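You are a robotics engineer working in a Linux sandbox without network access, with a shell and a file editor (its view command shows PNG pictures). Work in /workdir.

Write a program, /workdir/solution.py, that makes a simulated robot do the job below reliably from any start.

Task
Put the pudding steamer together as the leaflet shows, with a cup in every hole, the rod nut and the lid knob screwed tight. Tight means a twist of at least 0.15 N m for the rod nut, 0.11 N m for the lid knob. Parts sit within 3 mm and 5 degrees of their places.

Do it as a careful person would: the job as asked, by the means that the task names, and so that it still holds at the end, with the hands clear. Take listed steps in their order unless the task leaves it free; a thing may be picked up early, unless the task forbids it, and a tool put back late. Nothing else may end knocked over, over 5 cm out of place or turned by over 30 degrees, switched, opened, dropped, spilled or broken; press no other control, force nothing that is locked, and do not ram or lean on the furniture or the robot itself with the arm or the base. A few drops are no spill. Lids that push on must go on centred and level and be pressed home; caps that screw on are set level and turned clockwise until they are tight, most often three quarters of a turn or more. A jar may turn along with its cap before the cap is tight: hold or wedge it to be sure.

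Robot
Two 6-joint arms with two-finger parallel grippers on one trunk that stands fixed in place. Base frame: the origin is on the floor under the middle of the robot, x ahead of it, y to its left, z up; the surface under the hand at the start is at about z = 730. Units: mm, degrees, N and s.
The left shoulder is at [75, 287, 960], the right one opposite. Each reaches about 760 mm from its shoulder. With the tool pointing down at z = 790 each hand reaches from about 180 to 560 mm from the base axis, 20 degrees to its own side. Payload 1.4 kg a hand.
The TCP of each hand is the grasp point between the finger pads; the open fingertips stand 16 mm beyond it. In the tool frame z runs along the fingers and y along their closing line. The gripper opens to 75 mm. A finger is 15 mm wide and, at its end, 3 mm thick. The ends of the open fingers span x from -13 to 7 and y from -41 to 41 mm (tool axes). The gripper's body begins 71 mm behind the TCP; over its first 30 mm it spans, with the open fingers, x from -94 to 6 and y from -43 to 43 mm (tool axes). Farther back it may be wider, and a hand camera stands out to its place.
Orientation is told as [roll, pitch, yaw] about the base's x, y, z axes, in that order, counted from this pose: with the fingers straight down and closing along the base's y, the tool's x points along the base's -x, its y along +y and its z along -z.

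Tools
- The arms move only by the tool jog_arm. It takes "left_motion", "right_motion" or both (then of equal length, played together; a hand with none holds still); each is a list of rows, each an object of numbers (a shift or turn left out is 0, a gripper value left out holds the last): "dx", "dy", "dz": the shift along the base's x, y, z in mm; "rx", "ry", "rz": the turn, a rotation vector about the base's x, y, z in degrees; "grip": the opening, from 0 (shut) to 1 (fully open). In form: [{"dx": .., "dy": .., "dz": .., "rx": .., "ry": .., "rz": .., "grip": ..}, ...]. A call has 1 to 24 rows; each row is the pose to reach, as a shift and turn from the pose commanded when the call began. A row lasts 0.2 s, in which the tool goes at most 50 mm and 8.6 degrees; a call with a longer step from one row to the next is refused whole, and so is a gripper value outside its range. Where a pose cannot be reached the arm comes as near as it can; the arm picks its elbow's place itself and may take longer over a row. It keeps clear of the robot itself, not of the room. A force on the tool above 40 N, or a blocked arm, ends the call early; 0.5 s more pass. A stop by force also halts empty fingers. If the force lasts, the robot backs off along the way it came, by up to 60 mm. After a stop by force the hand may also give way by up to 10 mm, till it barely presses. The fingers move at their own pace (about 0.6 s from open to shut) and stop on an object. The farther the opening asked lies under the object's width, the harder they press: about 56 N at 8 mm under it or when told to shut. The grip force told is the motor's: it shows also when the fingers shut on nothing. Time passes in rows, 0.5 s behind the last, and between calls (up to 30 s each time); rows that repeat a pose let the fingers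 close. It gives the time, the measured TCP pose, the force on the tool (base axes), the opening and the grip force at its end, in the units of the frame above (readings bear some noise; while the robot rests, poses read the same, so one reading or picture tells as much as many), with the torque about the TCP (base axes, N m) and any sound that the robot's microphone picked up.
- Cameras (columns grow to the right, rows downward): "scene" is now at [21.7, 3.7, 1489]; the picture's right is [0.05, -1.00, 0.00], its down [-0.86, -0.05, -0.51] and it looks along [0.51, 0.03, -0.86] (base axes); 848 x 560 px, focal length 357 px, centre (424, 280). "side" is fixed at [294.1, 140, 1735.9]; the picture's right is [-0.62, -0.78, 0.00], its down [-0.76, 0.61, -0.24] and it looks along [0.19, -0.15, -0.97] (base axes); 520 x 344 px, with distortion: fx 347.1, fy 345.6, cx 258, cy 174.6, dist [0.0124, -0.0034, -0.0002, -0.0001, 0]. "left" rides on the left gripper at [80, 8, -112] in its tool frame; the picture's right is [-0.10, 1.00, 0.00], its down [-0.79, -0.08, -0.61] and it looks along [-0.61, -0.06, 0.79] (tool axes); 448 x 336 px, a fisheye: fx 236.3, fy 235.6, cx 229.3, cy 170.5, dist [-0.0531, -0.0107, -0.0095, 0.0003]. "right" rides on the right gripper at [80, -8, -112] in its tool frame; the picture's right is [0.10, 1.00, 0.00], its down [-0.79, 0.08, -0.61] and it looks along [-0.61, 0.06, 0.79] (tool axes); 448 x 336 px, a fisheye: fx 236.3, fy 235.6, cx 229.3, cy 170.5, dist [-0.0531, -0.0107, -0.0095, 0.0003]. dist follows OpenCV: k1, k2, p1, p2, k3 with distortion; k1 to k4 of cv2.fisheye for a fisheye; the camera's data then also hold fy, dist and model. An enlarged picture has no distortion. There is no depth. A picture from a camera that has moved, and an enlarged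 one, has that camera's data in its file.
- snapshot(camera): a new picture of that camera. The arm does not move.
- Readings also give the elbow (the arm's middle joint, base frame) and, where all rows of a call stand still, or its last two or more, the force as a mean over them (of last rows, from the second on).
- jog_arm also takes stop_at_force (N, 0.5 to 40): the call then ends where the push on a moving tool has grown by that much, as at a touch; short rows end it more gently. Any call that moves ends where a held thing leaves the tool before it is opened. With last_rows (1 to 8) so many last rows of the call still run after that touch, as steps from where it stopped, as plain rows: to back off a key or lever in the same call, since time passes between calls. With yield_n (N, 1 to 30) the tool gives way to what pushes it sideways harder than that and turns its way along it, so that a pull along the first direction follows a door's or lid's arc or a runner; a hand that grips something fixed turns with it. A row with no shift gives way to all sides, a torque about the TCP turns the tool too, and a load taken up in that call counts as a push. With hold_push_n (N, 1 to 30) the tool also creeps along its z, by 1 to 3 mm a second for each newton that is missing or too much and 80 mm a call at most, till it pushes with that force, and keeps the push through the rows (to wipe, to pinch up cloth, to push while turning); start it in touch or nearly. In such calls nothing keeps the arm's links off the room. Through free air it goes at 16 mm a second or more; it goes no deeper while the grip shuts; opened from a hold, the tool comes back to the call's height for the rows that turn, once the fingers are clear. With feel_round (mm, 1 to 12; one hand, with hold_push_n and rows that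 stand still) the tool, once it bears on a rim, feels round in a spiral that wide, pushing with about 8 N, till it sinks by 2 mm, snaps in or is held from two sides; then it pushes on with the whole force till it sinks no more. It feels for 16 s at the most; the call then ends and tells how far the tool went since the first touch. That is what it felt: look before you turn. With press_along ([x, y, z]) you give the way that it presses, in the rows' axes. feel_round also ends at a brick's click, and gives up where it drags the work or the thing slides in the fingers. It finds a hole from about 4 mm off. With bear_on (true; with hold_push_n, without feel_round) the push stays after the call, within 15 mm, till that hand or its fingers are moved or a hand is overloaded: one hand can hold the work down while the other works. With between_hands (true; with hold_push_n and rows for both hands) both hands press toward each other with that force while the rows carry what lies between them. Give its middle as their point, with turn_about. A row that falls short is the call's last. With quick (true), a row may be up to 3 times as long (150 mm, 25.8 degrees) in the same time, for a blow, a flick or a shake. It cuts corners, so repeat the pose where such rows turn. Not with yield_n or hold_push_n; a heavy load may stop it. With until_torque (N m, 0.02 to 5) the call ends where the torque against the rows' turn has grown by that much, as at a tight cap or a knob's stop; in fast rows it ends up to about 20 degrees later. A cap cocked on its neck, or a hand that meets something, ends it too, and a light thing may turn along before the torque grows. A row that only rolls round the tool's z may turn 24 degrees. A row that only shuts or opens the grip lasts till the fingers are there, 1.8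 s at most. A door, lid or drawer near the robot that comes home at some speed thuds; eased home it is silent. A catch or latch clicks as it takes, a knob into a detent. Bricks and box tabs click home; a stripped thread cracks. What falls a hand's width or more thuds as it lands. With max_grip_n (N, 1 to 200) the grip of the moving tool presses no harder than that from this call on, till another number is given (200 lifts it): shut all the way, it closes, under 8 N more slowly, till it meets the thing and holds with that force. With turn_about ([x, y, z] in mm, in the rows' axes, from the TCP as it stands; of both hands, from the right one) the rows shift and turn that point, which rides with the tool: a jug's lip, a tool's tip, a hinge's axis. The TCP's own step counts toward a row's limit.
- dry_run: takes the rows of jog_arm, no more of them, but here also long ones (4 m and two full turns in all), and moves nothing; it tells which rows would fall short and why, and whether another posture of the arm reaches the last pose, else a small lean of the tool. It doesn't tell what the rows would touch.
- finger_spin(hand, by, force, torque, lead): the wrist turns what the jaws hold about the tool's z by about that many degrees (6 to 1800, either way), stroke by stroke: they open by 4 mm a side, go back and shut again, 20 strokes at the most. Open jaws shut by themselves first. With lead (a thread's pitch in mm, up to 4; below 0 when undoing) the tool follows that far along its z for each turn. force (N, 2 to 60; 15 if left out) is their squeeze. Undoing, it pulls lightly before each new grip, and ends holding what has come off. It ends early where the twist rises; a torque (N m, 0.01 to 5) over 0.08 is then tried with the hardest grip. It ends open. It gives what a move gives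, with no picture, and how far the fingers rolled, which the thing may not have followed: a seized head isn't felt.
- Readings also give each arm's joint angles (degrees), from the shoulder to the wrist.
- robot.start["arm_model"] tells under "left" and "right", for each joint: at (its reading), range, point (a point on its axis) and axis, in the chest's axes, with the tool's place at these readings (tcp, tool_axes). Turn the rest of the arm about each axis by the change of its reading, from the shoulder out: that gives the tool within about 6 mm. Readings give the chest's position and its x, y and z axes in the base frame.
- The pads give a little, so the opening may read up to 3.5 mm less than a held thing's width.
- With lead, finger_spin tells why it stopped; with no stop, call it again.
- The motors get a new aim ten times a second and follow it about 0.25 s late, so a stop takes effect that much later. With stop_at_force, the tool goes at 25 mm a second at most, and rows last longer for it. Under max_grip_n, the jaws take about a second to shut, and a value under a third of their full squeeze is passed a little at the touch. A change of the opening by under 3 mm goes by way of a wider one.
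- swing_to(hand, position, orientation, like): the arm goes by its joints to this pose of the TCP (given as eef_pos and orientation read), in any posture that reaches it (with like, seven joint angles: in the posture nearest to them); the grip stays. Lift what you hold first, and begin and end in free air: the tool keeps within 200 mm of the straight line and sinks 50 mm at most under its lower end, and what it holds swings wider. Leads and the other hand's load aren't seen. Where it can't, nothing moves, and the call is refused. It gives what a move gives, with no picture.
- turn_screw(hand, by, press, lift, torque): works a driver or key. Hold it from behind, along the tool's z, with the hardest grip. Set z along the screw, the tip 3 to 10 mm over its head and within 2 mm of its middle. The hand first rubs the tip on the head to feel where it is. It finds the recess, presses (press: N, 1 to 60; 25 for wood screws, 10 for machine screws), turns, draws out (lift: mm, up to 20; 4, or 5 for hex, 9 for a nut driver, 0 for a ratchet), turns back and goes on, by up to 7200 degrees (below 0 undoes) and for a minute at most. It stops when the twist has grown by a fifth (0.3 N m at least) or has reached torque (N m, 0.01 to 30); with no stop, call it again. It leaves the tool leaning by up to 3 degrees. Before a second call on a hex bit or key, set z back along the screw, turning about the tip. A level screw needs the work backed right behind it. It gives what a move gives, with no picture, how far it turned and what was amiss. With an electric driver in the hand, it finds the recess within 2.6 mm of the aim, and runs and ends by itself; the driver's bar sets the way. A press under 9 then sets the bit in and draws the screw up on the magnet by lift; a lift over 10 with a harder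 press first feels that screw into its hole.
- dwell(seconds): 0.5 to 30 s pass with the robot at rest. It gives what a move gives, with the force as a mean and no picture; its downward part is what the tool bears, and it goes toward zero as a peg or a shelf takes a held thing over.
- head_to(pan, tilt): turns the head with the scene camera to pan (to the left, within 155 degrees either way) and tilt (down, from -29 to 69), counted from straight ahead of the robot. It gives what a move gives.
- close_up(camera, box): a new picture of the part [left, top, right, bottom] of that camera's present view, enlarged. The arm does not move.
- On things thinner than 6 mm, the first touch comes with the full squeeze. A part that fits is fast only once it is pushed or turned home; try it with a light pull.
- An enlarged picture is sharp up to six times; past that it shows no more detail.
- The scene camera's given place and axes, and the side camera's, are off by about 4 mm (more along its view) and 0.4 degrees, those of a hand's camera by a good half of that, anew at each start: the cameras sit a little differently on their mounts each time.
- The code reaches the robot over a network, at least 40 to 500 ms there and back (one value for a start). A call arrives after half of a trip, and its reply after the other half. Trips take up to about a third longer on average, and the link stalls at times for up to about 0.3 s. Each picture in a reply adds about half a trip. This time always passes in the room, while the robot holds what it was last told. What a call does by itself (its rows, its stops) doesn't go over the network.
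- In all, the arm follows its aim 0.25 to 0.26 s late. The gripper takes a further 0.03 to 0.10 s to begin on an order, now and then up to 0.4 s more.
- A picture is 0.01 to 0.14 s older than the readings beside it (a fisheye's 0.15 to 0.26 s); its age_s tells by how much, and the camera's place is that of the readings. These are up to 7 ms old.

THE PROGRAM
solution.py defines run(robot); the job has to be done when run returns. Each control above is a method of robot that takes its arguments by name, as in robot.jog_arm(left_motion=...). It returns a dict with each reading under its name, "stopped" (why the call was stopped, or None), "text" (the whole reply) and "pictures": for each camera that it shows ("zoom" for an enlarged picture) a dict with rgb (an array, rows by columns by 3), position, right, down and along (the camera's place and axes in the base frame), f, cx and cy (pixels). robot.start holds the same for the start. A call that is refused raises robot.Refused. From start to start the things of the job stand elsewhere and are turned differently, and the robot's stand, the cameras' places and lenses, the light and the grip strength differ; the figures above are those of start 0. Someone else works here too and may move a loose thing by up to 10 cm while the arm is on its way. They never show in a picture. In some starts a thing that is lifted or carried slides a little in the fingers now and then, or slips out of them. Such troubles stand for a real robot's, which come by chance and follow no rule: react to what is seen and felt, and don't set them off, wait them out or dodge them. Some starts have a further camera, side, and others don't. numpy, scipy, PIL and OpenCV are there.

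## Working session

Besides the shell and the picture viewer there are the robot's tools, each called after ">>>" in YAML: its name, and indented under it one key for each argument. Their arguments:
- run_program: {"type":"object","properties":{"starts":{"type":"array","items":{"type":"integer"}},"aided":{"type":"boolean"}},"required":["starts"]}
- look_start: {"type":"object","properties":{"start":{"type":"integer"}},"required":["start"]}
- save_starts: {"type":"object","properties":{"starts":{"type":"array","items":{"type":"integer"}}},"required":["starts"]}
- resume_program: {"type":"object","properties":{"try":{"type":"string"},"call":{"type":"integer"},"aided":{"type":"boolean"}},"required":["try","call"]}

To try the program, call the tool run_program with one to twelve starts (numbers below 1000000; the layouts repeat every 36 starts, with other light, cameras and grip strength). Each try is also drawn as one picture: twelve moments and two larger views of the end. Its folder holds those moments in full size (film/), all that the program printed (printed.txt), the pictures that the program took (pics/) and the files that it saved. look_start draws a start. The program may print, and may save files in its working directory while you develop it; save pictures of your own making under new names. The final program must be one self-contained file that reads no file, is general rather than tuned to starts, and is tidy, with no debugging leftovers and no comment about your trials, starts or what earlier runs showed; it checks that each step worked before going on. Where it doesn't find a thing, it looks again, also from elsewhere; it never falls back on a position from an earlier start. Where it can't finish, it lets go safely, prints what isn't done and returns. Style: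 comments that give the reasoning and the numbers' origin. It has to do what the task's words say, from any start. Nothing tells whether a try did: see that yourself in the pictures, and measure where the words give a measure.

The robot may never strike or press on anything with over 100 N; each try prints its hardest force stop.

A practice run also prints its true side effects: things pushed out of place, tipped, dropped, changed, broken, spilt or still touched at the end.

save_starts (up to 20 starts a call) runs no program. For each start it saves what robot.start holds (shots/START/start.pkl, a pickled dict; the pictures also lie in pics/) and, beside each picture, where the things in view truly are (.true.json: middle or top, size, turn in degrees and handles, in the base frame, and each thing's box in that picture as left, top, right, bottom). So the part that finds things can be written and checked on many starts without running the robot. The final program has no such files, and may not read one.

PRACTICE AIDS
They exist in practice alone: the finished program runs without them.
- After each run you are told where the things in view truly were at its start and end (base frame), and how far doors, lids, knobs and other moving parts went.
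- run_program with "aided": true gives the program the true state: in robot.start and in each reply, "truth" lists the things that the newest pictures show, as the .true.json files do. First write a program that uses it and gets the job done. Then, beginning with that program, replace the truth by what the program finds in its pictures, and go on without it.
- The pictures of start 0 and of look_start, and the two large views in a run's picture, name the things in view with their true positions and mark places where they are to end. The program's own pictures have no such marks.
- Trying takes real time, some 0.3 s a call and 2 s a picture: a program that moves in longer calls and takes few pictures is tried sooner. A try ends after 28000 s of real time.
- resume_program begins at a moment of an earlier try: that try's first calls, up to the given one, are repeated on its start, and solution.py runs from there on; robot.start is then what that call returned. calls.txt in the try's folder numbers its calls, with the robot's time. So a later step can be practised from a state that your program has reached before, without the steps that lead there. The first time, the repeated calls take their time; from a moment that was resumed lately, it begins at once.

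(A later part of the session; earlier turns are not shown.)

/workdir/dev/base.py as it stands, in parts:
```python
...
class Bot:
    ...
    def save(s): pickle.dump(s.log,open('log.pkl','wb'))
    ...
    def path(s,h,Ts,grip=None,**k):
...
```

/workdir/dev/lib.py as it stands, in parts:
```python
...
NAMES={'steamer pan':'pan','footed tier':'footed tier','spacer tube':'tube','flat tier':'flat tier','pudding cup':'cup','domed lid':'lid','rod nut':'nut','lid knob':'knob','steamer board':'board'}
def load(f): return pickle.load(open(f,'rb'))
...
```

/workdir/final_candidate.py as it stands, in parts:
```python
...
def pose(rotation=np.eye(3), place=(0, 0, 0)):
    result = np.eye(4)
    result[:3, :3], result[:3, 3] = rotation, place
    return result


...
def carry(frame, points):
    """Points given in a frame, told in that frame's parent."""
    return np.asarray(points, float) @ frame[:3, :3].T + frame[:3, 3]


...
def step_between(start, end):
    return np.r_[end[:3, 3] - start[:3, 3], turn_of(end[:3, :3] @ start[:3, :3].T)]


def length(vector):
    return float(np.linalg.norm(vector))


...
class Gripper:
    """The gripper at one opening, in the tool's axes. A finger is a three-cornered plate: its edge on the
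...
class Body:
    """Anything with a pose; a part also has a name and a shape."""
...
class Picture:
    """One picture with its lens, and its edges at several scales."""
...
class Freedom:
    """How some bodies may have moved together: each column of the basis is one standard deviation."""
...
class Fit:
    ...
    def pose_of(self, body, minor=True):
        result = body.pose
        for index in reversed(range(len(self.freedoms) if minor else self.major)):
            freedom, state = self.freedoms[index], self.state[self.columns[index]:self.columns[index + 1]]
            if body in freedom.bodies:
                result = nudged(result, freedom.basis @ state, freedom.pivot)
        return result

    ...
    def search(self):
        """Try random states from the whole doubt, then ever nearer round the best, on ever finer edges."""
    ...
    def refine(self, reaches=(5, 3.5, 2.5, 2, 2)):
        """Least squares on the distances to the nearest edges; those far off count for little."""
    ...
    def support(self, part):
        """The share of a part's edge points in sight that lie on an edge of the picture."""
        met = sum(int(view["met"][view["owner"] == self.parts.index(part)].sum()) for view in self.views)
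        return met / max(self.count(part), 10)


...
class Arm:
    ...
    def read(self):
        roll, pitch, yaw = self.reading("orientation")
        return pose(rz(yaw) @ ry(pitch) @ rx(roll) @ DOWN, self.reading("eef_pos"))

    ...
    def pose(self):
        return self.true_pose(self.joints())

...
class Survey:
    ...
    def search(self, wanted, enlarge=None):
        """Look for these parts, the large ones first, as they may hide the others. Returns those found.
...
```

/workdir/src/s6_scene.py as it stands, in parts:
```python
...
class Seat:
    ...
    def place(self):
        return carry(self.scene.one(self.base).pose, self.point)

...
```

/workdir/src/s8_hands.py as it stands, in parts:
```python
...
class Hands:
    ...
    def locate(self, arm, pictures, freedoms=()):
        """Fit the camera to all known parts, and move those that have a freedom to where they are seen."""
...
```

```bash
cd /workdir/runs; for s in 22 56 57 59; do echo == $s; grep -E 'FORCED|line_up|crank=|  line |TROUBLE' 047_start$s/log.txt | cut -c1-130 | head -40; done
```

```text
== 22
 223   !! TROUBLE in travel the right arm cannot reach [ 591. -188.  883.]
 301   !! TROUBLE in travel the left arm stopped: stopped in row 9 (left hand): the held thing left the tool; the commanded pose i
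 386 FORCED 8 before 1.63 true 0
 386 line_up_tiers 9.63 true 0
 386   crank= 9.63 [-26.7 31.1 -17.6] l10/0
 396      line 8.81 true 0
 399      line 2.18 true -6
 402      line 0.25 true -8
 406      line 0.00 true -8
 406 line_up_tiers= 0.00 true -8
 406 line_up_tiers -8.00 true -8
 406   crank= -8.00 [-31.5 26.2 -16.9] l10/0
 416      line -8.44 true -8
 419      line -4.02 true -4
 422      line -0.94 true -2
 426      line -0.41 true -2
 426 line_up_tiers= -0.41 true -2
 707   !! TROUBLE in look_at the lid is not where it was expected: 11% of its edges are seen
 766   !! TROUBLE in put the lid sits 6 mm off its seat and leans by 3 degrees
== 56
 350 FORCED -6 before -0.73 true 0
 350 line_up_tiers -6.73 true 0
 350   crank= -6.73 [-26.3 -31.4 -17.6] r10/0
 360      line -7.25 true -0
 363      line -5.84 true 0
 366      line -0.74 true 6
 370      line -0.63 true 6
 370 line_up_tiers= -0.63 true 6
 370 line_up_tiers 5.37 true 6
 370   crank= 5.37 [-29.5 -28.5 -17.6] r10/-0
 380      line 5.62 true 6
 383      line 2.15 true 4
 386      line 0.70 true 2
 390      line 0.24 true 2
 390 line_up_tiers= 0.24 true 2
 647   !! TROUBLE in see_stack the pan is not where it was expected
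== 57
 328      line 0.45 true 2
 332      line 0.04 true 2
 335      line 0.15 true 2
 338      line 0.32 true 2
 342      line 0.23 true 2
 342 FORCED 30 before 0.23 true 2
 342 line_up_tiers 30.23 true 2
 342   crank= 30.23 [-26.6 31.2 -17.6] l10/0
 352      line 28.65 true -0
 355      line 2.87 true -26
 358      line 0.37 true -28
 362      line 0.32 true -28
 362 line_up_tiers= 0.32 true -28
 362 line_up_tiers -29.68 true -28
 362   crank= -29.68 [-38.6 13.8 -17.1] l10/0
 375      line -30.05 true -28
 378      line -5.97 true -6
 381      line 0.02 true 0
 385      line 0.04 true 0
 385 line_up_tiers= 0.04 true 0
== 59
 211   !! TROUBLE in pick the flat tier has left the fingers
 212 !! TROUBLE in slide the right arm stopped: stopped in row 1 (right hand): the held thing left the tool; the commanded pose is
 351 FORCED 8 before 0.80 true 2
 351 line_up_tiers 8.80 true 2
 351   crank= 8.80 [-26.2 -31.6 -17.6] r10/0
 361      line 8.65 true 2
 364      line 2.42 true -6
 367      line 0.26 true -8
 371      line -0.26 true -8
 371 line_up_tiers= -0.26 true -8
 371 line_up_tiers -8.26 true -8
 371   crank= -8.26 [-20.9 -35.3 -17.1] r5/0
 382      line -8.06 true -8
 385      line -2.20 true -2
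 388      line -0.92 true -2
 392      line -0.78 true -0
 392 line_up_tiers= -0.78 true -0
```

```bash
cd /workdir/runs; grep -A125 'seat 10 lid' 047_start22/log.txt | head -150 | cut -c1-250 | sed -n '22,135p'
```

```text
 701   grip= 35.50 F [-3.6 1.6 -1.5] Tz 0.01 w 35.40
 702   slide= leave_stack [480.4 5.3 887.9] miss [-2.4 -1.2 -1.3 0.1 0.3 0.2] F [-3.4 1.8 -1.0] Tz 0.04 w 35.40
 704   * 0704_169_locate cam [-0.3 0.4 0.4 -0.1 0.0 0.0] boar:87:1.00 pan:114:0.91 foot:46:0.70 cup:52:0.58 flat:292:0.54 cup:232:0.59 lid:38:0.89 knob:98:0.64 cup:196:0.52 cup:162:0.57 nut:136:0.76 pan[-0.1 1.0 0.0 0.0 0.0 -0.1] foot[-0.1 1.2 0.0 -0
 704   * 0704_170_locate cam [-0.1 0.5 0.1 -0.1 0.0 0.0] boar:87:1.00 pan:114:0.91 foot:46:0.67 cup:50:0.60 flat:290:0.53 cup:232:0.59 lid:39:0.90 knob:98:0.64 cup:196:0.51 cup:162:0.58 nut:136:0.76
 704   see_stack= [0.2 -0.7 0.0 -0.0 0.0 -0.2] pan[479.3 4.6 764.6]l0 e[0.3 3.6 -0.4]t0; foot[479.1 5.3 791.1]l0 e[1.1 4.3 0.1]t0
 704 pick lid [598.0 257.1 790.0] lean 0.00 l30/0 cost 7.51
 705   travel= l30/0 [594.3 257.3 875.3] miss [-2.5 -0.9 2.3 0.2 -0.2 0.5]
 707   * 0707_171_locate cam [-0.9 0.6 0.4 0.0 -0.1 -0.2] boar:50:1.00 pan:13:1.00 lid:244:0.11 lid[-2.5 -0.7 0.0 0.0 0.0 0.0]
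 707   !! TROUBLE in look_at the lid is not where it was expected: 11% of its edges are seen
 707 ===== take_stock clock 1093 real 1275
 708 slide= loosen [591.0 256.7 878.3] miss [-2.8 -1.0 -1.0 -0.1 0.2 0.2] F [1.5 0.3 -0.4] Tz -0.02 w 22.40
 709 grip= 22.40 F [-1.2 0.3 -0.1] Tz -0.02 w 22.40
 710 travel= l-0/-39 [270.0 470.0 990.0] miss [-0.6 -0.0 0.2 0.3 0.2 0.2]
 710 survey
 717   * 0717_172_head_picture cam [0.0 0.0 0.0 0.0 0.0 0.0] boar:128:1.00 boar[1.3 0.1 0.0 0.0 0.0 -0.1]
 717   * 0717_173_follow_stack cam [0.0 0.0 0.0 0.0 0.0 0.0] pan:120:0.91 foot:52:0.77 cup:33:0.73 cup:32:0.78 flat:162:0.65 cup:107:0.39 cup:109:0.60 cup:91:0.45 nut:66:0.89 foot[0.6 -0.6 0.0 -0.0 -0.0 0.9] cup[0.1 -0.9 0.0 0.0 -0.0 0.9] cup[1.1 -0.
 717   * 0717_174_follow_stack cam [0.0 0.0 0.0 0.0 0.0 0.0] pan:119:0.92 foot:46:0.83 cup:35:0.69 cup:32:0.78 flat:162:0.83 cup:91:0.84 cup:108:0.81 cup:107:0.82 nut:66:0.91 foot[1.0 -0.6 0.0 0.0 -0.0 -0.4] cup[1.0 -0.9 0.0 0.0 -0.0 -0.4] cup[1.3 -0
 717 survey= pan[479.9 4.4 764.6]l0 e[0.9 3.4 -0.4]t0; foot[480.1 4.8 791.1]l0 e[2.1 3.8 0.1]t0; cup[521.1 5.7 765.8]l0 e[1.1 2.7 -0.2]t0; cup[458.8 39.8 765.9]l0 e[1.8 3.8 -0.1]t0; cup[460.4 -31.2 765.9]l0 e[1.4 3.8 -0.1]t0; tube[480.1 4.8 790.1]l0 
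 717 put_aside left
 717 put_aside right
 717 ===== seat 10 lid clock 1100 real 1287
 718 travel= l20/0 [478.4 6.0 882.1] miss [-2.5 -3.2 -0.7 -0.2 0.1 -0.2]
 720 * 0720_175_locate cam [-0.0 -0.4 -0.5 0.0 -0.0 0.0] boar:89:1.00 pan:130:0.90 foot:48:0.90 cup:67:0.55 flat:292:0.85 cup:152:0.59 cup:230:0.65 cup:210:0.65 nut:136:0.92 knob:98:0.51 lid:40:0.85
 720 see_stack= [0.2 -0.5 0.0 -0.0 -0.0 -0.3] pan[479.8 4.0 764.6]l0 e[0.8 3.0 -0.4]t0; foot[479.6 4.5 791.1]l0 e[1.6 3.5 0.1]t0
 720 centre_tiers 1.50 [0.2 -0.5 0.0 -0.0 -0.0 -0.3]
 720 pick lid [512.9 224.3 790.0] lean 0.00 l30/-30 cost 9.54
 721   travel= l30/-30 [510.1 226.6 875.3] miss [-2.1 -0.7 -0.3 0.2 -0.0 0.4]
 723   * 0723_176_locate cam [-0.5 -1.6 -0.2 0.1 -0.1 -0.0] boar:118:0.94 pan:143:0.71 foot:90:0.58 cup:60:0.65 cup:98:0.41 flat:202:0.62 cup:168:0.54 cup:161:0.45 cup:50:0.50 nut:137:0.60 knob:97:0.51 lid:230:0.72 lid[-1.1 -2.2 0.0 0.0 0.0 -0.0]
 723   look_at= lid[511.9 222.1 790.0]l0 e[1.9 2.1 -1.0]t0
 727   land= approach miss [-1.0 -0.4 -0.8 -0.2 0.3 -0.0] F [0.1 0.2 0.4] Tz 0.02 w 22.40
 728   slide= sink [509.1 224.4 845.8] miss [0.3 0.3 1.6 -0.1 0.3 0.0] F [-0.8 -0.4 1.0] Tz 0.01 w 22.40
 730   * 0730_177_locate cam [-0.2 -0.2 0.2 0.0 -0.0 -0.1] boar:86:1.00 pan:144:0.73 foot:85:0.35 cup:140:0.61 cup:107:0.62 cup:18:0.56 tube:10:1.00 flat:191:0.47 cup:166:0.55 cup:188:0.44 cup:59:0.71 nut:154:0.47 knob:95:0.52 lid:214:0.74
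 730   look_at= lid[511.6 222.2 790.0]l0 e[1.6 3.2 -1.0]t0
 731   grip= 0 200 F [0.2 0.1 1.4] Tz 0.01 w 4.40
 732   slide= pick [510.5 224.6 882.9] miss [-4.2 1.2 -7.1 0.1 1.7 0.1] F [0.4 -0.8 -3.2] Tz 0.01 w 4.40
 734   * 0734_178_inspect_held lid:215:0.80
 734 put lid [479.8 4.0 776.0]
 735   travel= l30/-0 [478.0 5.7 987.4] miss [-3.3 -3.6 -7.4 0.6 1.7 -0.2]
 737   land= put miss [0.2 1.4 -0.4 -0.1 -0.1 0.1] F [0.1 -0.5 -0.8] Tz 0.00 w 4.40
 739   * 0739_179_inspect_held lid:217:0.83
 739   * 0739_180_locate cam [-0.3 -0.2 0.1 0.0 0.0 -0.1] boar:43:1.00 pan:15:0.87 knob:11:0.64 pan[0.4 0.9 0.0 0.0 0.0 -0.4] foot[-0.2 1.1 0.0 0.0 -0.0 0.3] cup[-0.2 1.3 0.0 -0.0 -0.0 0.3]
 740   land= put miss [-0.4 2.6 -0.1 0.0 0.1 0.1] F [0.6 -1.6 -1.2] Tz -0.01 w 4.40
 742   * 0742_181_inspect_held lid:217:0.88
 742   * 0742_182_locate cam [-0.9 -0.6 0.7 0.1 0.0 -0.1] boar:47:1.00 pan:20:0.95 knob:31:0.52 foot[-0.9 -0.9 0.0 0.0 -0.0 0.0] cup[-0.9 -0.9 0.0 -0.0 -0.0 0.0] cup[-0.9 -0.9 0.0 0.0 -0.0 0.0]
 742   pass_gate 68 3 False
 744     land= pass_gate miss [1.5 0.3 2.3 0.1 -0.4 0.1] F [3.8 -3.1 -0.4] Tz 0.00 w 4.40
 745     slide= pass_gate [477.6 5.8 940.3] miss [-0.6 0.5 2.0 -0.1 -0.2 -0.1] F [0.7 -0.5 -1.3] Tz 0.01 w 4.40
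 745   pass_gate= [0.0 0.0 0.0]
 748   land= put miss [-0.5 0.2 -1.5 0.0 0.3 -0.2] F [1.8 -2.0 -0.9] Tz 0.02 w 4.40
 750   * 0750_183_inspect_held lid:236:0.69 lid[6.2 0.4 -1.3 -0.0 0.1 0.0]
 750   * 0750_184_locate cam [0.3 -0.3 -0.7 -0.1 -0.2 0.0] boar:80:1.00 pan:47:0.94 knob:31:0.42 pan[-0.9 0.4 0.0 0.0 0.0 0.2] foot[-0.9 0.4 0.0 0.0 0.0 0.0] cup[-0.9 0.4 0.0 0.0 0.0 0.0]
 750   pass_gate 11.30 1 False
 754     land= pass_gate miss [0.3 0.0 0.6 0.3 0.1 0.2] F [0.0 -0.9 -1.3] Tz 0.03 w 4.40
 755     slide= pass_gate [481.2 2.6 885.7] miss [0.8 -0.2 3.3 -0.1 -0.1 -0.2] F [-1.5 2.1 -0.7] Tz 0.05 w 4.40
 755   pass_gate= [0.0 0.0 0.0]
 756   slide= lower [481.2 2.6 882.4] miss [0.6 -1.3 6.6 -0.2 -0.3 -0.3] F [-0.4 0.6 1.6] Tz 0.00 w 4.40
 757   slide= lower [481.2 2.6 882.4] miss [0.6 -1.4 6.6 -0.2 -0.3 -0.3] F [0.4 1.2 1.5] Tz 0.02 w 4.40
 758   slide= lower [481.2 2.6 882.4] miss [0.6 -1.4 6.6 -0.2 -0.3 -0.3] F [-1.3 -0.4 2.2] Tz 0.03 w 4.40
 759   slide= lower [481.2 2.6 882.4] miss [0.6 -1.4 6.6 -0.2 -0.3 -0.3] F [0.1 1.3 1.8] Tz 0.01 w 4.40
 760   slide= lower [481.2 2.6 882.4] miss [0.6 -1.4 6.6 -0.2 -0.3 -0.3] F [0.5 0.2 1.6] Tz 0.03 w 4.40
 761   slide= lower [481.2 2.6 882.4] miss [0.6 -1.4 6.5 -0.2 -0.3 -0.3] F [0.4 0.0 1.2] Tz -0.03 w 4.40
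 762   slide= let_go [481.9 1.2 888.8] miss [-0.7 0.1 1.7 0.1 0.2 -0.3] F [-1.1 -0.1 -1.8] Tz 0.00 w 4.40
 763   grip= 14 F [0.0 0.4 0.0] Tz -0.02 w 14.60
 764   slide= let_go [483.0 0.3 931.3] miss [2.0 -2.0 4.6 -0.5 -0.7 -0.3] F [-0.3 0.5 0.0] Tz -0.01 w 14.60
 766   * 0766_185_locate cam [-0.2 0.2 -0.6 0.0 -0.1 0.0] boar:104:1.00 lid:190:0.83 lid[-1.9 0.5 5.2 1.4 2.9 0.0]
 766   look_at= lid[479.3 4.3 830.2]l3 e[1.3 3.3 -1.8]t5 over seat [-1.9 0.8 5.2]
 766   !! TROUBLE in put the lid sits 6 mm off its seat and leans by 3 degrees
 766 ===== take_stock clock 1171 real 1357
 767 travel= l-0/-39 [270.0 470.0 990.0] miss [3.6 -2.1 6.0 0.1 -0.7 -0.2]
 767 survey
 774   * 0774_186_head_picture cam [0.0 0.0 0.0 0.0 0.0 0.0] boar:128:1.00 boar[1.3 0.0 0.0 0.0 0.0 -0.1]
 774   * 0774_187_follow_stack cam [0.0 0.0 0.0 0.0 0.0 0.0] pan:121:0.83 foot:45:0.16 cup:34:0.18 cup:32:0.12 flat:162:0.06 cup:92:0.00 cup:108:0.18 cup:107:0.12 nut:66:0.00 foot[2.1 -3.2 0.0 -0.0 0.0 -0.2] cup[2.1 -3.3 0.0 0.0 0.0 -0.2] cup[2.2 -3.
 774   * 0774_188_follow_stack cam [0.0 0.0 0.0 0.0 0.0 0.0] pan:122:0.83 foot:37:0.08 cup:25:0.08 cup:38:0.18 flat:161:0.06 cup:107:0.07 cup:88:0.00 cup:109:0.13 nut:66:0.00 foot[-0.9 -1.3 0.0 -0.0 -0.0 2.3] cup[0.7 -1.7 0.0 -0.0 0.0 2.3] cup[-1.3 0
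 774   search_stack lid {'everywhere': False}
 774 survey= pan[478.4 5.0 764.6]l0 e[1.4 4.0 -0.4]t0; foot[476.7 3.6 791.1]l0 e[1.7 0.6 0.1]t0; cup[465.5 -35.8 765.8]l0 e[9.5 -2.8 -0.2]t0; cup[516.5 13.6 765.9]l0 e[-0.5 9.6 -0.1]t0; cup[448.2 33.1 765.9]l0 e[-5.8 -4.9 -0.1]t0; tube[476.7 3.6 790.
 774 put_aside left
 774 put_aside right
 774 ===== seat 6 cup clock 1176 real 1396
 774 ===== take_stock clock 1176 real 1397
 774 survey
 781   * 0781_189_head_picture cam [0.0 0.0 0.0 0.0 0.0 0.0] boar:128:1.00 boar[1.3 -0.0 0.0 0.0 0.0 -0.1]
 781   * 0781_190_follow_stack cam [0.0 0.0 0.0 0.0 0.0 0.0] pan:123:0.81 foot:80:0.04 cup:52:0.08 cup:36:0.14 flat:200:0.06 cup:91:0.02 cup:108:0.15 nut:67:0.01 foot[6.9 3.0 0.0 0.0 0.0 -5.1] cup[3.5 4.1 0.0 0.0 -0.0 -5.1] cup[7.7 -0.6 0.0 0.0 0.0 -
 781   * 0781_191_follow_stack cam [0.0 0.0 0.0 0.0 0.0 0.0] pan:125:0.80 foot:79:0.20 cup:48:0.12 cup:32:0.00 flat:199:0.08 cup:90:0.01 cup:107:0.20 nut:67:0.00 foot[2.1 0.3 0.0 -0.0 0.0 0.3] cup[2.3 0.2 0.0 -0.0 0.0 0.3] cup[2.1 0.6 0.0 -0.0 -0.0 0
 781   search_stack lid {'everywhere': False}
 781 survey= pan[478.6 5.2 764.6]l0 e[1.6 4.2 -0.4]t0; foot[478.8 3.9 791.1]l0 e[3.8 0.9 0.1]t0; cup[455.5 -29.8 765.8]l0 e[-0.5 3.2 -0.2]t0; cup[519.7 0.7 765.9]l0 e[2.7 -3.3 -0.1]t0; cup[461.2 41.0 765.9]l0 e[7.2 3.0 -0.1]t0; tube[478.8 3.9 790.1]l
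 781 put_aside left
 781 put_aside right
 782 travel= l10/-70 [508.6 337.4 900.0] miss [3.8 -3.1 6.3 -0.9 -0.5 -0.3]
 783 * 0783_192_locate cam [-0.9 1.2 1.1 0.0 -0.2 -0.0] boar:72:0.96 pan:15:1.00 knob:72:0.53
 786 travel= l15/0 [440.4 78.5 900.0] miss [0.8 -4.2 4.9 -0.6 -0.8 -0.2]
 787 * 0787_193_locate cam [0.1 0.4 -0.2 -0.2 -0.1 -0.0] boar:73:0.96 pan:69:0.93 foot:9:0.80 knob:98:0.61 lid:134:0.86
 797 ===== seat 6 cup clock 1253 real 1514
 797 ===== take_stock clock 1253 real 1766
 798 slide= loosen [441.5 74.4 905.1] miss [3.4 -1.9 6.2 -0.6 -0.8 -0.0] F [3.0 -2.7 1.0] Tz 0.00 w 74.50
 799 grip= 74.50 F [-0.2 0.3 0.1] Tz -0.01 w 74.50
 800 travel= l-0/-39 [270.0 470.0 990.0] miss [0.4 -4.8 4.6 0.1 -0.6 -0.3]
 800 survey
 807   * 0807_194_head_picture cam [0.0 0.0 0.0 0.0 0.0 0.0] boar:128:1.00 boar[1.5 0.0 0.0 0.0 0.0 -0.1]
 807   * 0807_195_follow_stack cam [0.0 0.0 0.0 0.0 0.0 0.0] pan:131:0.76 foot:49:0.10 cup:57:0.16 cup:28:0.04 flat:200:0.04 cup:92:0.02 cup:108:0.12 nut:67:0.00 foot[-4.8 -1.9 0.0 0.0 -0.0 -1.4] cup[-5.6 -1.4 0.0 0.0 -0.0 -1.4] cup[-4.9 -2.9 0.0 0.0
 807   * 0807_196_follow_stack cam [0.0 0.0 0.0 0.0 0.0 0.0] pan:124:0.80 foot:73:0.07 cup:60:0.23 cup:36:0.11 flat:201:0.07 cup:108:0.10 cup:92:0.00 nut:67:0.01 foot[7.0 -3.8 0.0 -0.0 -0.0 -7.5] cup[11.5 -0.9 0.0 -0.0 0.0 -7.5] cup[2.2 -1.3 0.0 0.0 
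 807   search_stack lid {'everywhere': False}
 807 survey= pan[478.9 5.0 764.6]l0 e[1.9 4.0 -0.4]t0; foot[485.8 0.1 791.1]l0 e[10.8 -2.9 0.1]t0; cup[466.3 36.2 765.8]l0 e[12.3 -1.8 -0.2]t0; cup[464.2 -34.8 765.9]l0 e[8.2 -1.8 -0.1]t0; cup[526.7 -1.1 765.9]l0 e[9.7 -5.1 -0.1]t0; tube[485.8 0.1 79
 807 put_aside left
 807 put_aside right
 808 travel= l10/-70 [508.6 337.5 900.0] miss [3.2 -1.6 6.2 -0.8 -0.3 -0.0]
 809 * 0809_197_locate cam [-0.8 1.6 0.9 -0.1 -0.1 -0.0] boar:72:1.00 pan:15:1.00 knob:72:0.46 lid:10:0.80
 810 travel= l15/0 [440.4 78.5 900.0] miss [2.7 -1.2 7.0 -0.5 -0.9 0.2]
 811 * 0811_198_locate cam [-0.6 -0.0 0.3 -0.2 -0.1 -0.1] boar:75:0.95 pan:69:0.91 knob:98:0.61 lid:132:0.93
 818 travel= l10/70 [473.1 147.9 900.0] miss [3.3 -2.2 4.8 0.7 -0.8 -0.2]
 819 * 0819_199_locate cam [-1.3 -1.1 0.7 0.1 -0.0 -0.0] boar:57:1.00 pan:40:0.93 lid:55:1.00
 820 travel= l5/0 [388.3 210.7 915.0] miss [1.3 -4.1 5.8 -0.5 -0.9 -0.2]
 821 * 0821_200_locate cam [-0.4 0.2 0.4 -0.1 -0.1 -0.1] boar:99:1.00 pan:57:0.68 knob:98:0.53 lid:60:1.00
 822 travel= l-0/-39 [270.0 470.0 990.0] miss [2.1 -2.9 3.4 0.1 -0.5 0.1]
 823 travel= r10/70 [510.1 -290.3 900.0] miss [0.7 -1.3 1.4 0.2 -0.4 0.3]
```

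```bash
cd /workdir/runs/047_start22; grep -E '^ 774 survey=' log.txt | tr ';' '\n'; rm -f /tmp/m.png; python3 - <<'EOF'
import sys; sys.path.insert(0,'/workdir/dev')
from lib import *
import glob
fs=[glob.glob(p)[0] for p in ('0742_181*.jpg','0750_183*.jpg','0766_185*.jpg')]
ims=[Image.open(f) for f in fs]; W=max(i.width for i in ims)
m=Image.new('RGB',(W,sum(i.height for i in ims))); y=0
for i in ims: m.paste(i,(0,y)); y+=i.height
m.save('/tmp/m.png')
for f in sorted(glob.glob('07[3-6]*.pkl')):
    a=load(f); T={NAMES.get(t['name']):t for t in a['truth']}
    print(f,[(k,T[k]['centre'],T[k]['tilt']) for k in ('lid','pan','footed tier') if k in T])
EOF
```

```text
 774 survey= pan[478.4 5.0 764.6]l0 e[1.4 4.0 -0.4]t0
 foot[476.7 3.6 791.1]l0 e[1.7 0.6 0.1]t0
 cup[465.5 -35.8 765.8]l0 e[9.5 -2.8 -0.2]t0
 cup[516.5 13.6 765.9]l0 e[-0.5 9.6 -0.1]t0
 cup[448.2 33.1 765.9]l0 e[-5.8 -4.9 -0.1]t0
 tube[476.7 3.6 790.1]l0 e[1.7 -0.4 0.1]t0
 flat[476.7 3.6 818.1]l0 e[1.7 0.6 0.1]t0
 cup[516.0 15.2 808.2]l0 e[-2.0 10.2 -0.8]t0
 cup[447.0 31.9 808.1]l0 e[-8.0 -6.1 -0.9]t0
 nut[476.7 3.6 835.1]l0 e[1.7 0.6 -0.9]t0
 knob[326.6 -96.5 743.6]l0 e[1.6 3.5 -0.4]t0
 lid[482.1 4.2 829.4]l5 e[4.1 3.2 -2.6]t5
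 cup[720.8 390.0 751.8]l64 e[203.8 386.0 -14.2]t0 MISSING []
0730_177_locate.pkl [('lid', [510.0, 219.0, 791.0], 0), ('pan', [479.0, 1.0, 765.0], 0), ('footed tier', [478.0, 1.0, 791.0], 0)]
0734_178_inspect_held.pkl [('lid', [505.0, 222.0, 819.0], 2), ('pan', [479.0, 1.0, 765.0], 0), ('footed tier', [478.0, 1.0, 791.0], 0)]
0739_179_inspect_held.pkl [('lid', [478.0, 1.0, 918.0], 0), ('pan', [479.0, 1.0, 765.0], 0), ('footed tier', [478.0, 1.0, 791.0], 0)]
0739_180_locate.pkl [('lid', [478.0, 1.0, 918.0], 0), ('pan', [479.0, 1.0, 765.0], 0), ('footed tier', [478.0, 1.0, 791.0], 0)]
0742_181_inspect_held.pkl [('lid', [478.0, 3.0, 897.0], 0), ('pan', [479.0, 1.0, 765.0], 0), ('footed tier', [478.0, 1.0, 791.0], 0)]
0742_182_locate.pkl [('lid', [478.0, 3.0, 897.0], 0), ('pan', [479.0, 1.0, 765.0], 0), ('footed tier', [478.0, 1.0, 791.0], 0)]
0750_183_inspect_held.pkl [('lid', [474.0, 3.0, 839.0], 6), ('pan', [477.0, 1.0, 765.0], 0), ('footed tier', [475.0, 3.0, 791.0], 0)]
0750_184_locate.pkl [('lid', [474.0, 3.0, 839.0], 6), ('pan', [477.0, 1.0, 765.0], 0), ('footed tier', [475.0, 3.0, 791.0], 0)]
0766_185_locate.pkl [('lid', [478.0, 1.0, 832.0], 5), ('pan', [477.0, 1.0, 765.0], 0), ('footed tier', [475.0, 3.0, 791.0], 0)]
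```

View /tmp/m.png

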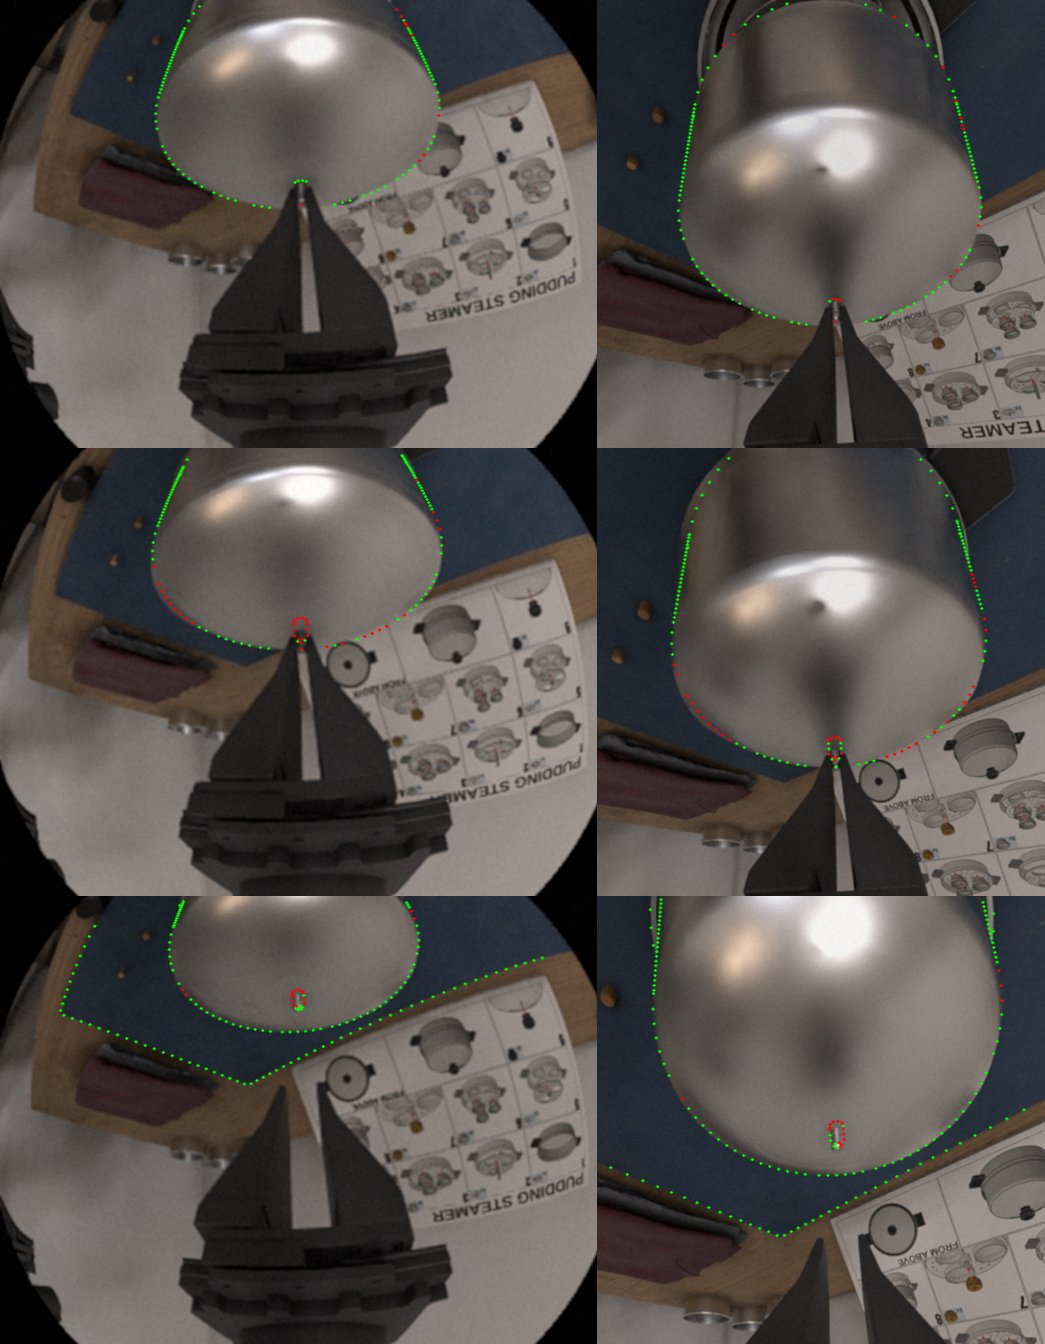

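```bash
cd /workdir/dev; cat > lidlean.py <<'EOF'
from lib import *
import glob,re
rows=[]
for d in sorted(glob.glob('/workdir/runs/04[157]_*')):
    if not os.path.exists(d+'/log.txt'): continue
    for l in open(d+'/log.txt'):
        m=re.search(r'\* (\d+_\d+_inspect_held) lid',l)
        if not m: continue
        a=load(f'{d}/{m[1]}.pkl'); pics=[Picture(p) for p in a['pics']]
        screens=[Body(p,n) if n else Body(p,shape=Gripper(2*h)) for n,p,h in a['screens']]; up=screens[1].pose[:3,2]
        t=[t for t in a['truth'] or [] if t['name']=='domed lid']
        out=[]
        for doubt in ([2,.7,2,.2,.2,.2],[2,.7,2,.2,4,.2]):
            held=Body(a['parts'][0][1],'lid'); f=Fit(pics,Body(a['cam']),[held],[Freedom([held],doubt,PINCH)],screens).search().refine()
            p=f.pose_of(held); out.append('s%.2f lean %.1f dy %.1f dx %.1f rim %.1f'%(f.support(held),np.degrees(np.arccos(min(1,p[:3,2]@up))),step_between(held.pose,p)[4],(carry(p,96*UP)-held.place(96))[0],length(p[:3,3]-held.place())))
        print(d[-11:],m[1][:4],'true',t[0]['tilt'] if t else '?','|',' | '.join(out),flush=True)
EOF
python3 lidlean.py
```

```text
041_start41 0589 true 2 | s0.68 lean 2.0 dy 0.1 dx -0.5 rim 0.4 | s0.73 lean 3.0 dy 1.1 dx -1.3 rim 0.7
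041_start41 0595 true 1 | s0.91 lean 0.3 dy 0.1 dx 0.1 rim 0.2 | s0.93 lean 0.5 dy 0.9 dx -0.7 rim 0.7
041_start41 0598 true 1 | s0.91 lean 0.2 dy 0.1 dx -0.1 rim 0.0 | s0.90 lean 0.3 dy 0.6 dx -0.5 rim 0.3
041_start41 0603 true 1 | s0.91 lean 0.3 dy 0.1 dx 0.1 rim 0.3 | s0.94 lean 1.3 dy 1.7 dx -1.5 rim 1.2
041_start75 0618 true 2 | s0.84 lean 2.0 dy 0.1 dx -0.2 rim 1.1 | s0.87 lean 3.4 dy 1.5 dx -1.4 rim 1.8
041_start75 0623 true 0 | s0.86 lean 0.1 dy 0.1 dx 0.0 rim 0.1 | s0.90 lean 0.9 dy 0.9 dx -0.6 rim 0.7
041_start75 0626 true 0 | s0.84 lean 0.2 dy 0.1 dx -0.2 rim 0.2 | s0.84 lean 0.8 dy 0.7 dx -0.6 rim 0.5
041_start75 0633 true 1 | s0.85 lean 0.2 dy 0.1 dx 0.0 rim 0.2 | s0.86 lean 1.2 dy 1.1 dx -1.0 rim 0.7
041_start77 0625 true 2 | s0.68 lean 1.8 dy 0.1 dx 0.0 rim 0.3 | s0.70 lean 3.2 dy 1.5 dx -1.2 rim 1.2
041_start77 0631 true 0 | s0.90 lean 0.5 dy 0.0 dx 0.1 rim 0.2 | s0.90 lean 1.3 dy 1.1 dx -1.0 rim 0.7
041_start77 0634 true 0 | s0.88 lean 0.2 dy 0.1 dx -0.1 rim 0.1 | s0.91 lean 0.7 dy 0.6 dx -0.6 rim 0.5
041_start77 0639 true 0 | s0.93 lean 0.3 dy 0.1 dx 0.5 rim 0.6 | s0.93 lean 1.8 dy 2.1 dx -1.6 rim 1.6
041_start82 0618 true 2 | s0.78 lean 1.9 dy 0.1 dx -0.3 rim 0.3 | s0.79 lean 2.8 dy 1.0 dx -1.3 rim 0.7
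041_start82 0623 true 0 | s0.84 lean 0.0 dy 0.1 dx -0.0 rim 0.3 | s0.87 lean 0.9 dy 1.0 dx -0.8 rim 0.9
041_start82 0626 true 1 | s0.86 lean 0.3 dy 0.1 dx -0.2 rim 0.2 | s0.88 lean 0.4 dy 0.8 dx -0.8 rim 0.6
041_start82 0631 true 0 | s0.86 lean 0.3 dy 0.1 dx 0.0 rim 0.2 | s0.90 lean 2.2 dy 2.0 dx -2.1 rim 1.1
45_start113 0635 true 2 | s0.71 lean 1.9 dy 0.1 dx -0.2 rim 0.2 | s0.75 lean 3.2 dy 1.4 dx -1.4 rim 0.8
45_start113 0641 true 1 | s0.83 lean 0.5 dy 0.1 dx 0.1 rim 0.6 | s0.87 lean 0.8 dy 0.7 dx -0.6 rim 0.9
45_start113 0644 true 1 | s0.90 lean 0.3 dy 0.1 dx 0.2 rim 0.3 | s0.92 lean 1.2 dy 1.1 dx -0.9 rim 0.7
45_start113 0649 true 1 | s0.89 lean 0.3 dy 0.1 dx 0.1 rim 0.3 | s0.92 lean 1.5 dy 1.6 dx -1.4 rim 1.1
045_start42 0606 true 2 | s0.90 lean 1.8 dy 0.1 dx -0.8 rim 1.5 | s0.89 lean 3.0 dy 1.3 dx -1.8 rim 1.9
045_start42 0612 true 1 | s0.87 lean 0.4 dy 0.1 dx 0.2 rim 0.4 | s0.90 lean 1.1 dy 0.9 dx -0.5 rim 0.7
045_start42 0615 true 0 | s0.86 lean 0.1 dy 0.0 dx 0.1 rim 0.2 | s0.86 lean 0.4 dy 0.5 dx -0.3 rim 0.5
045_start42 0621 true 1 | s0.93 lean 0.3 dy 0.1 dx 0.1 rim 0.2 | s0.95 lean 0.7 dy 1.1 dx -0.7 rim 0.9
045_start44 0631 true 2 | s0.74 lean 2.2 dy 0.1 dx -0.6 rim 0.6 | s0.73 lean 2.8 dy 0.7 dx -1.2 rim 0.6
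045_start44 0637 true 0 | s0.85 lean 0.2 dy 0.0 dx 0.1 rim 0.4 | s0.84 lean 0.8 dy 0.7 dx -0.5 rim 0.8
045_start44 0640 true 0 | s0.83 lean 0.6 dy 0.0 dx -0.1 rim 0.1 | s0.87 lean 1.0 dy 0.5 dx -0.4 rim 0.3
045_start44 0646 true 1 | s0.86 lean 0.3 dy 0.0 dx 0.0 rim 0.1 | s0.86 lean 0.1 dy 0.3 dx -0.2 rim 0.3
045_start47 0621 true 2 | s0.91 lean 2.3 dy 0.1 dx -0.3 rim 0.3 | s0.90 lean 2.8 dy 0.6 dx -0.8 rim 0.3
045_start47 0627 true 0 | s0.91 lean 0.2 dy 0.0 dx 0.2 rim 0.5 | s0.88 lean 0.8 dy 0.6 dx -0.2 rim 0.9
045_start47 0630 true 0 | s0.91 lean 0.2 dy 0.0 dx -0.1 rim 0.1 | s0.90 lean 0.4 dy 0.5 dx -0.5 rim 0.3
045_start47 0636 true 1 | s0.93 lean 0.2 dy 0.0 dx 0.1 rim 0.3 | s0.93 lean 0.4 dy 0.6 dx -0.3 rim 0.5
047_start22 0734 true 2 | s0.80 lean 1.8 dy 0.1 dx -0.4 rim 0.6 | s0.79 lean 2.8 dy 1.2 dx -1.5 rim 1.2
047_start22 0739 true 0 | s0.83 lean 0.1 dy 0.1 dx -0.0 rim 0.5 | s0.86 lean 0.9 dy 1.0 dx -0.9 rim 1.1
047_start22 0742 true 0 | s0.88 lean 0.2 dy 0.1 dx 0.2 rim 0.3 | s0.88 lean 1.4 dy 1.3 dx -1.2 rim 0.9
047_start22 0750 true 6 | s0.69 lean 0.5 dy 0.1 dx 6.1 rim 6.4 | s0.96 lean 7.1 dy 6.8 dx -1.5 rim 9.9
047_start56 0700 true 2 | s0.91 lean 2.1 dy 0.1 dx -0.3 rim 0.5 | s0.93 lean 3.1 dy 1.1 dx -0.9 rim 0.9
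047_start56 0705 true 0 | s0.86 lean 0.2 dy 0.1 dx 0.2 rim 0.3 | s0.89 lean 1.0 dy 0.8 dx -0.5 rim 0.7
047_start56 0708 true 0 | s0.87 lean 0.2 dy 0.0 dx 0.0 rim 0.1 | s0.88 lean 0.6 dy 0.5 dx -0.4 rim 0.3
047_start56 0713 true 1 | s0.88 lean 0.1 dy 0.1 dx 0.2 rim 0.3 | s0.91 lean 1.1 dy 1.2 dx -0.7 rim 0.9
047_start57 0696 true 1 | s0.80 lean 1.2 dy 0.1 dx 0.1 rim 1.1 | s0.80 lean 2.4 dy 1.3 dx -1.1 rim 1.9
047_start57 0702 true 0 | s0.86 lean 0.2 dy 0.1 dx -0.0 rim 0.2 | s0.87 lean 0.5 dy 0.8 dx -0.6 rim 0.7
047_start57 0705 true 0 | s0.89 lean 0.3 dy 0.1 dx -0.1 rim 0.0 | s0.92 lean 0.6 dy 0.6 dx -0.5 rim 0.5
047_start57 0711 true 1 | s0.93 lean 0.1 dy 0.1 dx 0.2 rim 0.4 | s0.95 lean 2.0 dy 2.0 dx -2.0 rim 1.3
047_start59 0687 true 2 | s0.83 lean 2.1 dy 0.1 dx -0.3 rim 0.7 | s0.87 lean 3.4 dy 1.4 dx -1.5 rim 1.2
047_start59 0693 true 0 | s0.90 lean 0.2 dy 0.0 dx 0.2 rim 0.3 | s0.91 lean 0.5 dy 0.6 dx -0.3 rim 0.6
047_start59 0696 true 0 | s0.91 lean 0.2 dy 0.0 dx 0.1 rim 0.2 | s0.92 lean 0.4 dy 0.5 dx -0.3 rim 0.5
047_start59 0702 true 1 | s0.89 lean 0.1 dy 0.0 dx -0.1 rim 0.2 | s0.92 lean 0.5 dy 0.6 dx -0.6 rim 0.4
```

```bash
cd /workdir/runs; grep -B7 -A1 'cannot reach' 047_start22/log.txt | cut -c1-200; echo; grep -B14 -A1 'TROUBLE in see_stack' 047_start56/log.txt | cut -c1-230; cd ../dev; cat > endoff.py <<'EOF'
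from lib import *
import glob
for d in sorted(sum([glob.glob(f'/workdir/runs/{p}*') for p in sys.argv[1:]],[])):
    L=open(d+'/log.txt').read().split('\n'); c=[int(l.split()[0]) for l in L if 'seat 10 lid' in l]
    if not c: continue
    last=None; print(d[-12:],'lid step',c,'pick',[int(l.split()[0]) for l in L if ' pick lid' in l],'knob',[int(l.split()[0]) for l in L if 'seat 11' in l])
    for f in sorted(glob.glob(d+'/*locate.pkl')):
        if int(os.path.basename(f)[:4])<c[0]: continue
        a=load(f); T={NAMES.get(t['name']):np.array(t['centre'][:2]) for t in a['truth']}; P={n:p[:2,3] for n,_,p,_ in a['parts']}
        if 'pan' in T and 'footed tier' in T:
            v=T['footed tier']-T['pan']
            if last is None or (v!=last).any(): print('   ',os.path.basename(f)[:4],'true',v,'est',P['footed tier']-P['pan'],'pan',T['pan'])
            last=v
EOF
python3 endoff.py 047_start5
```

```text
 221   slide= let_go [476.0 7.1 847.1] miss [1.7 1.2 1.7 0.2 -0.3 0.1] F [0.7 -0.2 -0.4] Tz 0.03 w 24.10
 223   * 0223_066_locate cam [-0.1 0.5 0.3 -0.1 -0.0 -0.0] boar:57:0.91 lid:36:0.94 flat:121:0.98 pan:133:0.62 cup:112:0.45 cup:97:0.42 cup:72:0.51 foot:224:0.87 cup:145:0.73 cup:135:0.62 cup:104:0.75
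 223   look_at= tube[478.4 9.8 789.4]l0 e[2.4 6.8 -0.6]t0 over seat [-0.2 0.5 -0.7]
 223 put= pan[477.0 8.1 764.6]l0 e[2.0 5.1 -0.4]t0; tube[478.6 9.2 790.1]l0 e[2.6 6.2 0.1]t0
 223 ===== seat 5 flat tier clock 326 real 366
 223 centre_tiers 2.50 [-1.6 -1.1 -0.0 0.0 0.0 0.0]
 223 pick flat tier [592.6 -188.0 750.0] lean 0.00 r20/0 cost 6.78
 223   !! TROUBLE in travel the right arm cannot reach [ 591. -188.  883.]
 223 ===== take_stock clock 326 real 367

 632   look_at= nut[536.4 -125.7 835.9]l0 e[-11.6 0.3 -0.1]t0 over seat [0.0 0.0 0.9]
 635   land= approach miss [0.8 -0.7 0.8 -0.3 -0.2 0.1] F [4.3 1.8 -0.5] Tz -0.03 w 40.00
 636   slide= sink [534.4 -126.4 847.8] miss [0.5 -0.1 4.6 -0.1 -0.7 0.1] F [0.0 -0.7 0.7] Tz 0.03 w 40.00
 637   slide= sink [534.4 -126.4 847.8] miss [-0.7 0.3 -2.2 -0.2 0.3 0.1] F [-1.0 0.0 -0.4] Tz -0.03 w 40.00
 639   * 0639_150_locate cam [0.2 -0.1 0.5 -0.0 0.1 0.1] boar:17:1.00 lid:137:0.76 pan:75:0.87 foot:44:0.66 cup:15:0.53 flat:139:0.75 cup:86:0.52 cup:114:0.68 cup:111:0.73 nut:140:0.84 foot[0.5 -1.0 0.0 0.0 -0.0 -0.1] cup[0.4 -1.0
 639   look_at= nut[536.9 -126.7 835.9]l0 e[-11.1 -0.7 -0.1]t0 over seat [0.0 0.0 0.9]
 640   grip= 0 200 F [-0.6 0.2 -0.1] Tz -0.01 w 23.80
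 641   slide= pull_pan [474.2 -76.6 846.5] miss [11.6 -8.9 0.5 -1.5 -2.2 -0.9] F [-0.7 -3.7 0.6] Tz 0.02 w 23.80
 642   slide= pull_pan [462.4 -67.7 846.5] miss [12.4 -7.7 0.9 -1.3 -2.0 -0.9] F [1.6 -0.4 2.5] Tz 0.01 w 23.80
 643   slide= pull_pan [474.8 -75.4 847.3] miss [2.7 -2.5 0.6 -0.3 -0.1 -0.3] F [0.5 -0.6 1.4] Tz 0.00 w 23.80
 644   grip= 35.80 F [0.3 -0.4 0.0] Tz 0.01 w 35.60
 645   slide= leave_stack [475.8 -76.2 881.7] miss [-0.0 -2.4 -5.0 -0.5 0.6 -0.0] F [-2.0 -1.1 -0.9] Tz 0.00 w 35.60
 647   * 0647_151_locate cam [-0.4 -0.5 -0.1 0.1 0.0 0.0] boar:34:0.94 lid:161:0.80 pan:172:0.14 foot:71:0.54 cup:18:0.67 flat:312:0.73 cup:102:0.65 cup:218:0.73 cup:182:0.66 nut:138:0.83 pan[3.7 -1.5 0.0 0.0 0.0 -2.7] foot[5.1 -4
 647   * 0647_152_locate cam [-0.2 -0.0 0.0 -0.0 -0.0 -0.0] boar:34:0.94 lid:172:0.78 pan:170:0.39 foot:73:0.58 cup:22:0.64 flat:312:0.72 cup:102:0.66 cup:218:0.73 cup:192:0.66 nut:138:0.83 pan[2.5 -3.7 0.0 0.0 0.0 1.5]
 647   !! TROUBLE in see_stack the pan is not where it was expected
 647 ===== take_stock clock 1004 real 1203
/047_start56 lid step [629, 655] pick [688] knob [724, 758]
    0632 true [ 2. -1.] est [ 2.51 -0.06] pan [ 546. -125.]
    0647 true [-1.  2.] est [ 3.52 -3.27] pan [495. -81.]
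    0675 true [-2.  0.] est [-2.38  0.03] pan [495. -81.]
    0678 true [1. 1.] est [0.12 0.85] pan [495. -81.]
    0681 true [-1. -2.] est [-1.81 -1.92] pan [495. -81.]
    0684 true [ 0. -1.] est [-0.27 -1.22] pan [495. -81.]
    0688 true [ 0. -2.] est [-0.51 -1.69] pan [495. -81.]
    0817 true [ 0. -1.] est [-1.18 -1.02] pan [495. -82.]
    0847 true [ 0. -2.] est [-0.77 -1.13] pan [495. -82.]
    0888 true [-1. -2.] est [-1.16 -1.21] pan [496. -82.]
/047_start57 lid step [658] pick [684] knob [721, 756]
    0661 true [4. 0.] est [3.2  0.04] pan [498.  10.]
    0673 true [ 3. -2.] est [ 2.44 -1.88] pan [498.  10.]
    0677 true [0. 0.] est [-1.01 -0.39] pan [498.  10.]
    0680 true [1. 0.] est [ 0.1  -0.08] pan [498.  10.]
    0684 true [2. 0.] est [ 1.05 -0.58] pan [498.  10.]
    0721 true [1. 0.] est [ 0.99 -0.57] pan [498.  10.]
    0756 true [ 1. -1.] est [ 1.07 -1.27] pan [498.  10.]
    0890 true [ 2. -1.] est [ 0.53 -0.47] pan [498.  10.]
/047_start59 lid step [616] pick [675] knob [709, 746]
    0619 true [-2. -2.] est [-1.73 -2.82] pan [ 462. -100.]
    0630 true [-2. -1.] est [-2.09 -1.35] pan [ 462. -100.]
    0634 true [ 0. -1.] est [ 0.5  -1.31] pan [ 462. -100.]
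    0637 true [-1. -1.] est [-0.32 -0.95] pan [ 462. -100.]
    0640 true [ 0. -1.] est [ 0.   -0.67] pan [ 462. -100.]
    0643 true [2. 1.] est [2.1  0.61] pan [ 462. -100.]
    0646 true [-1. -1.] est [-0.58 -0.58] pan [ 462. -100.]
    0649 true [-1.  0.] est [-0.76  0.2 ] pan [ 462. -100.]
    0664 true [-1.  1.] est [-1.18  1.09] pan [ 462. -100.]
    0668 true [0. 2.] est [0.63 1.6 ] pan [ 462. -100.]
    0671 true [ 0. -1.] est [-0.09 -0.81] pan [ 462. -100.]
    0773 true [ 1. -1.] est [1.52 7.55] pan [ 461. -100.]
    0783 true [ 0. -1.] est [1.02 7.3 ] pan [ 461. -100.]
```

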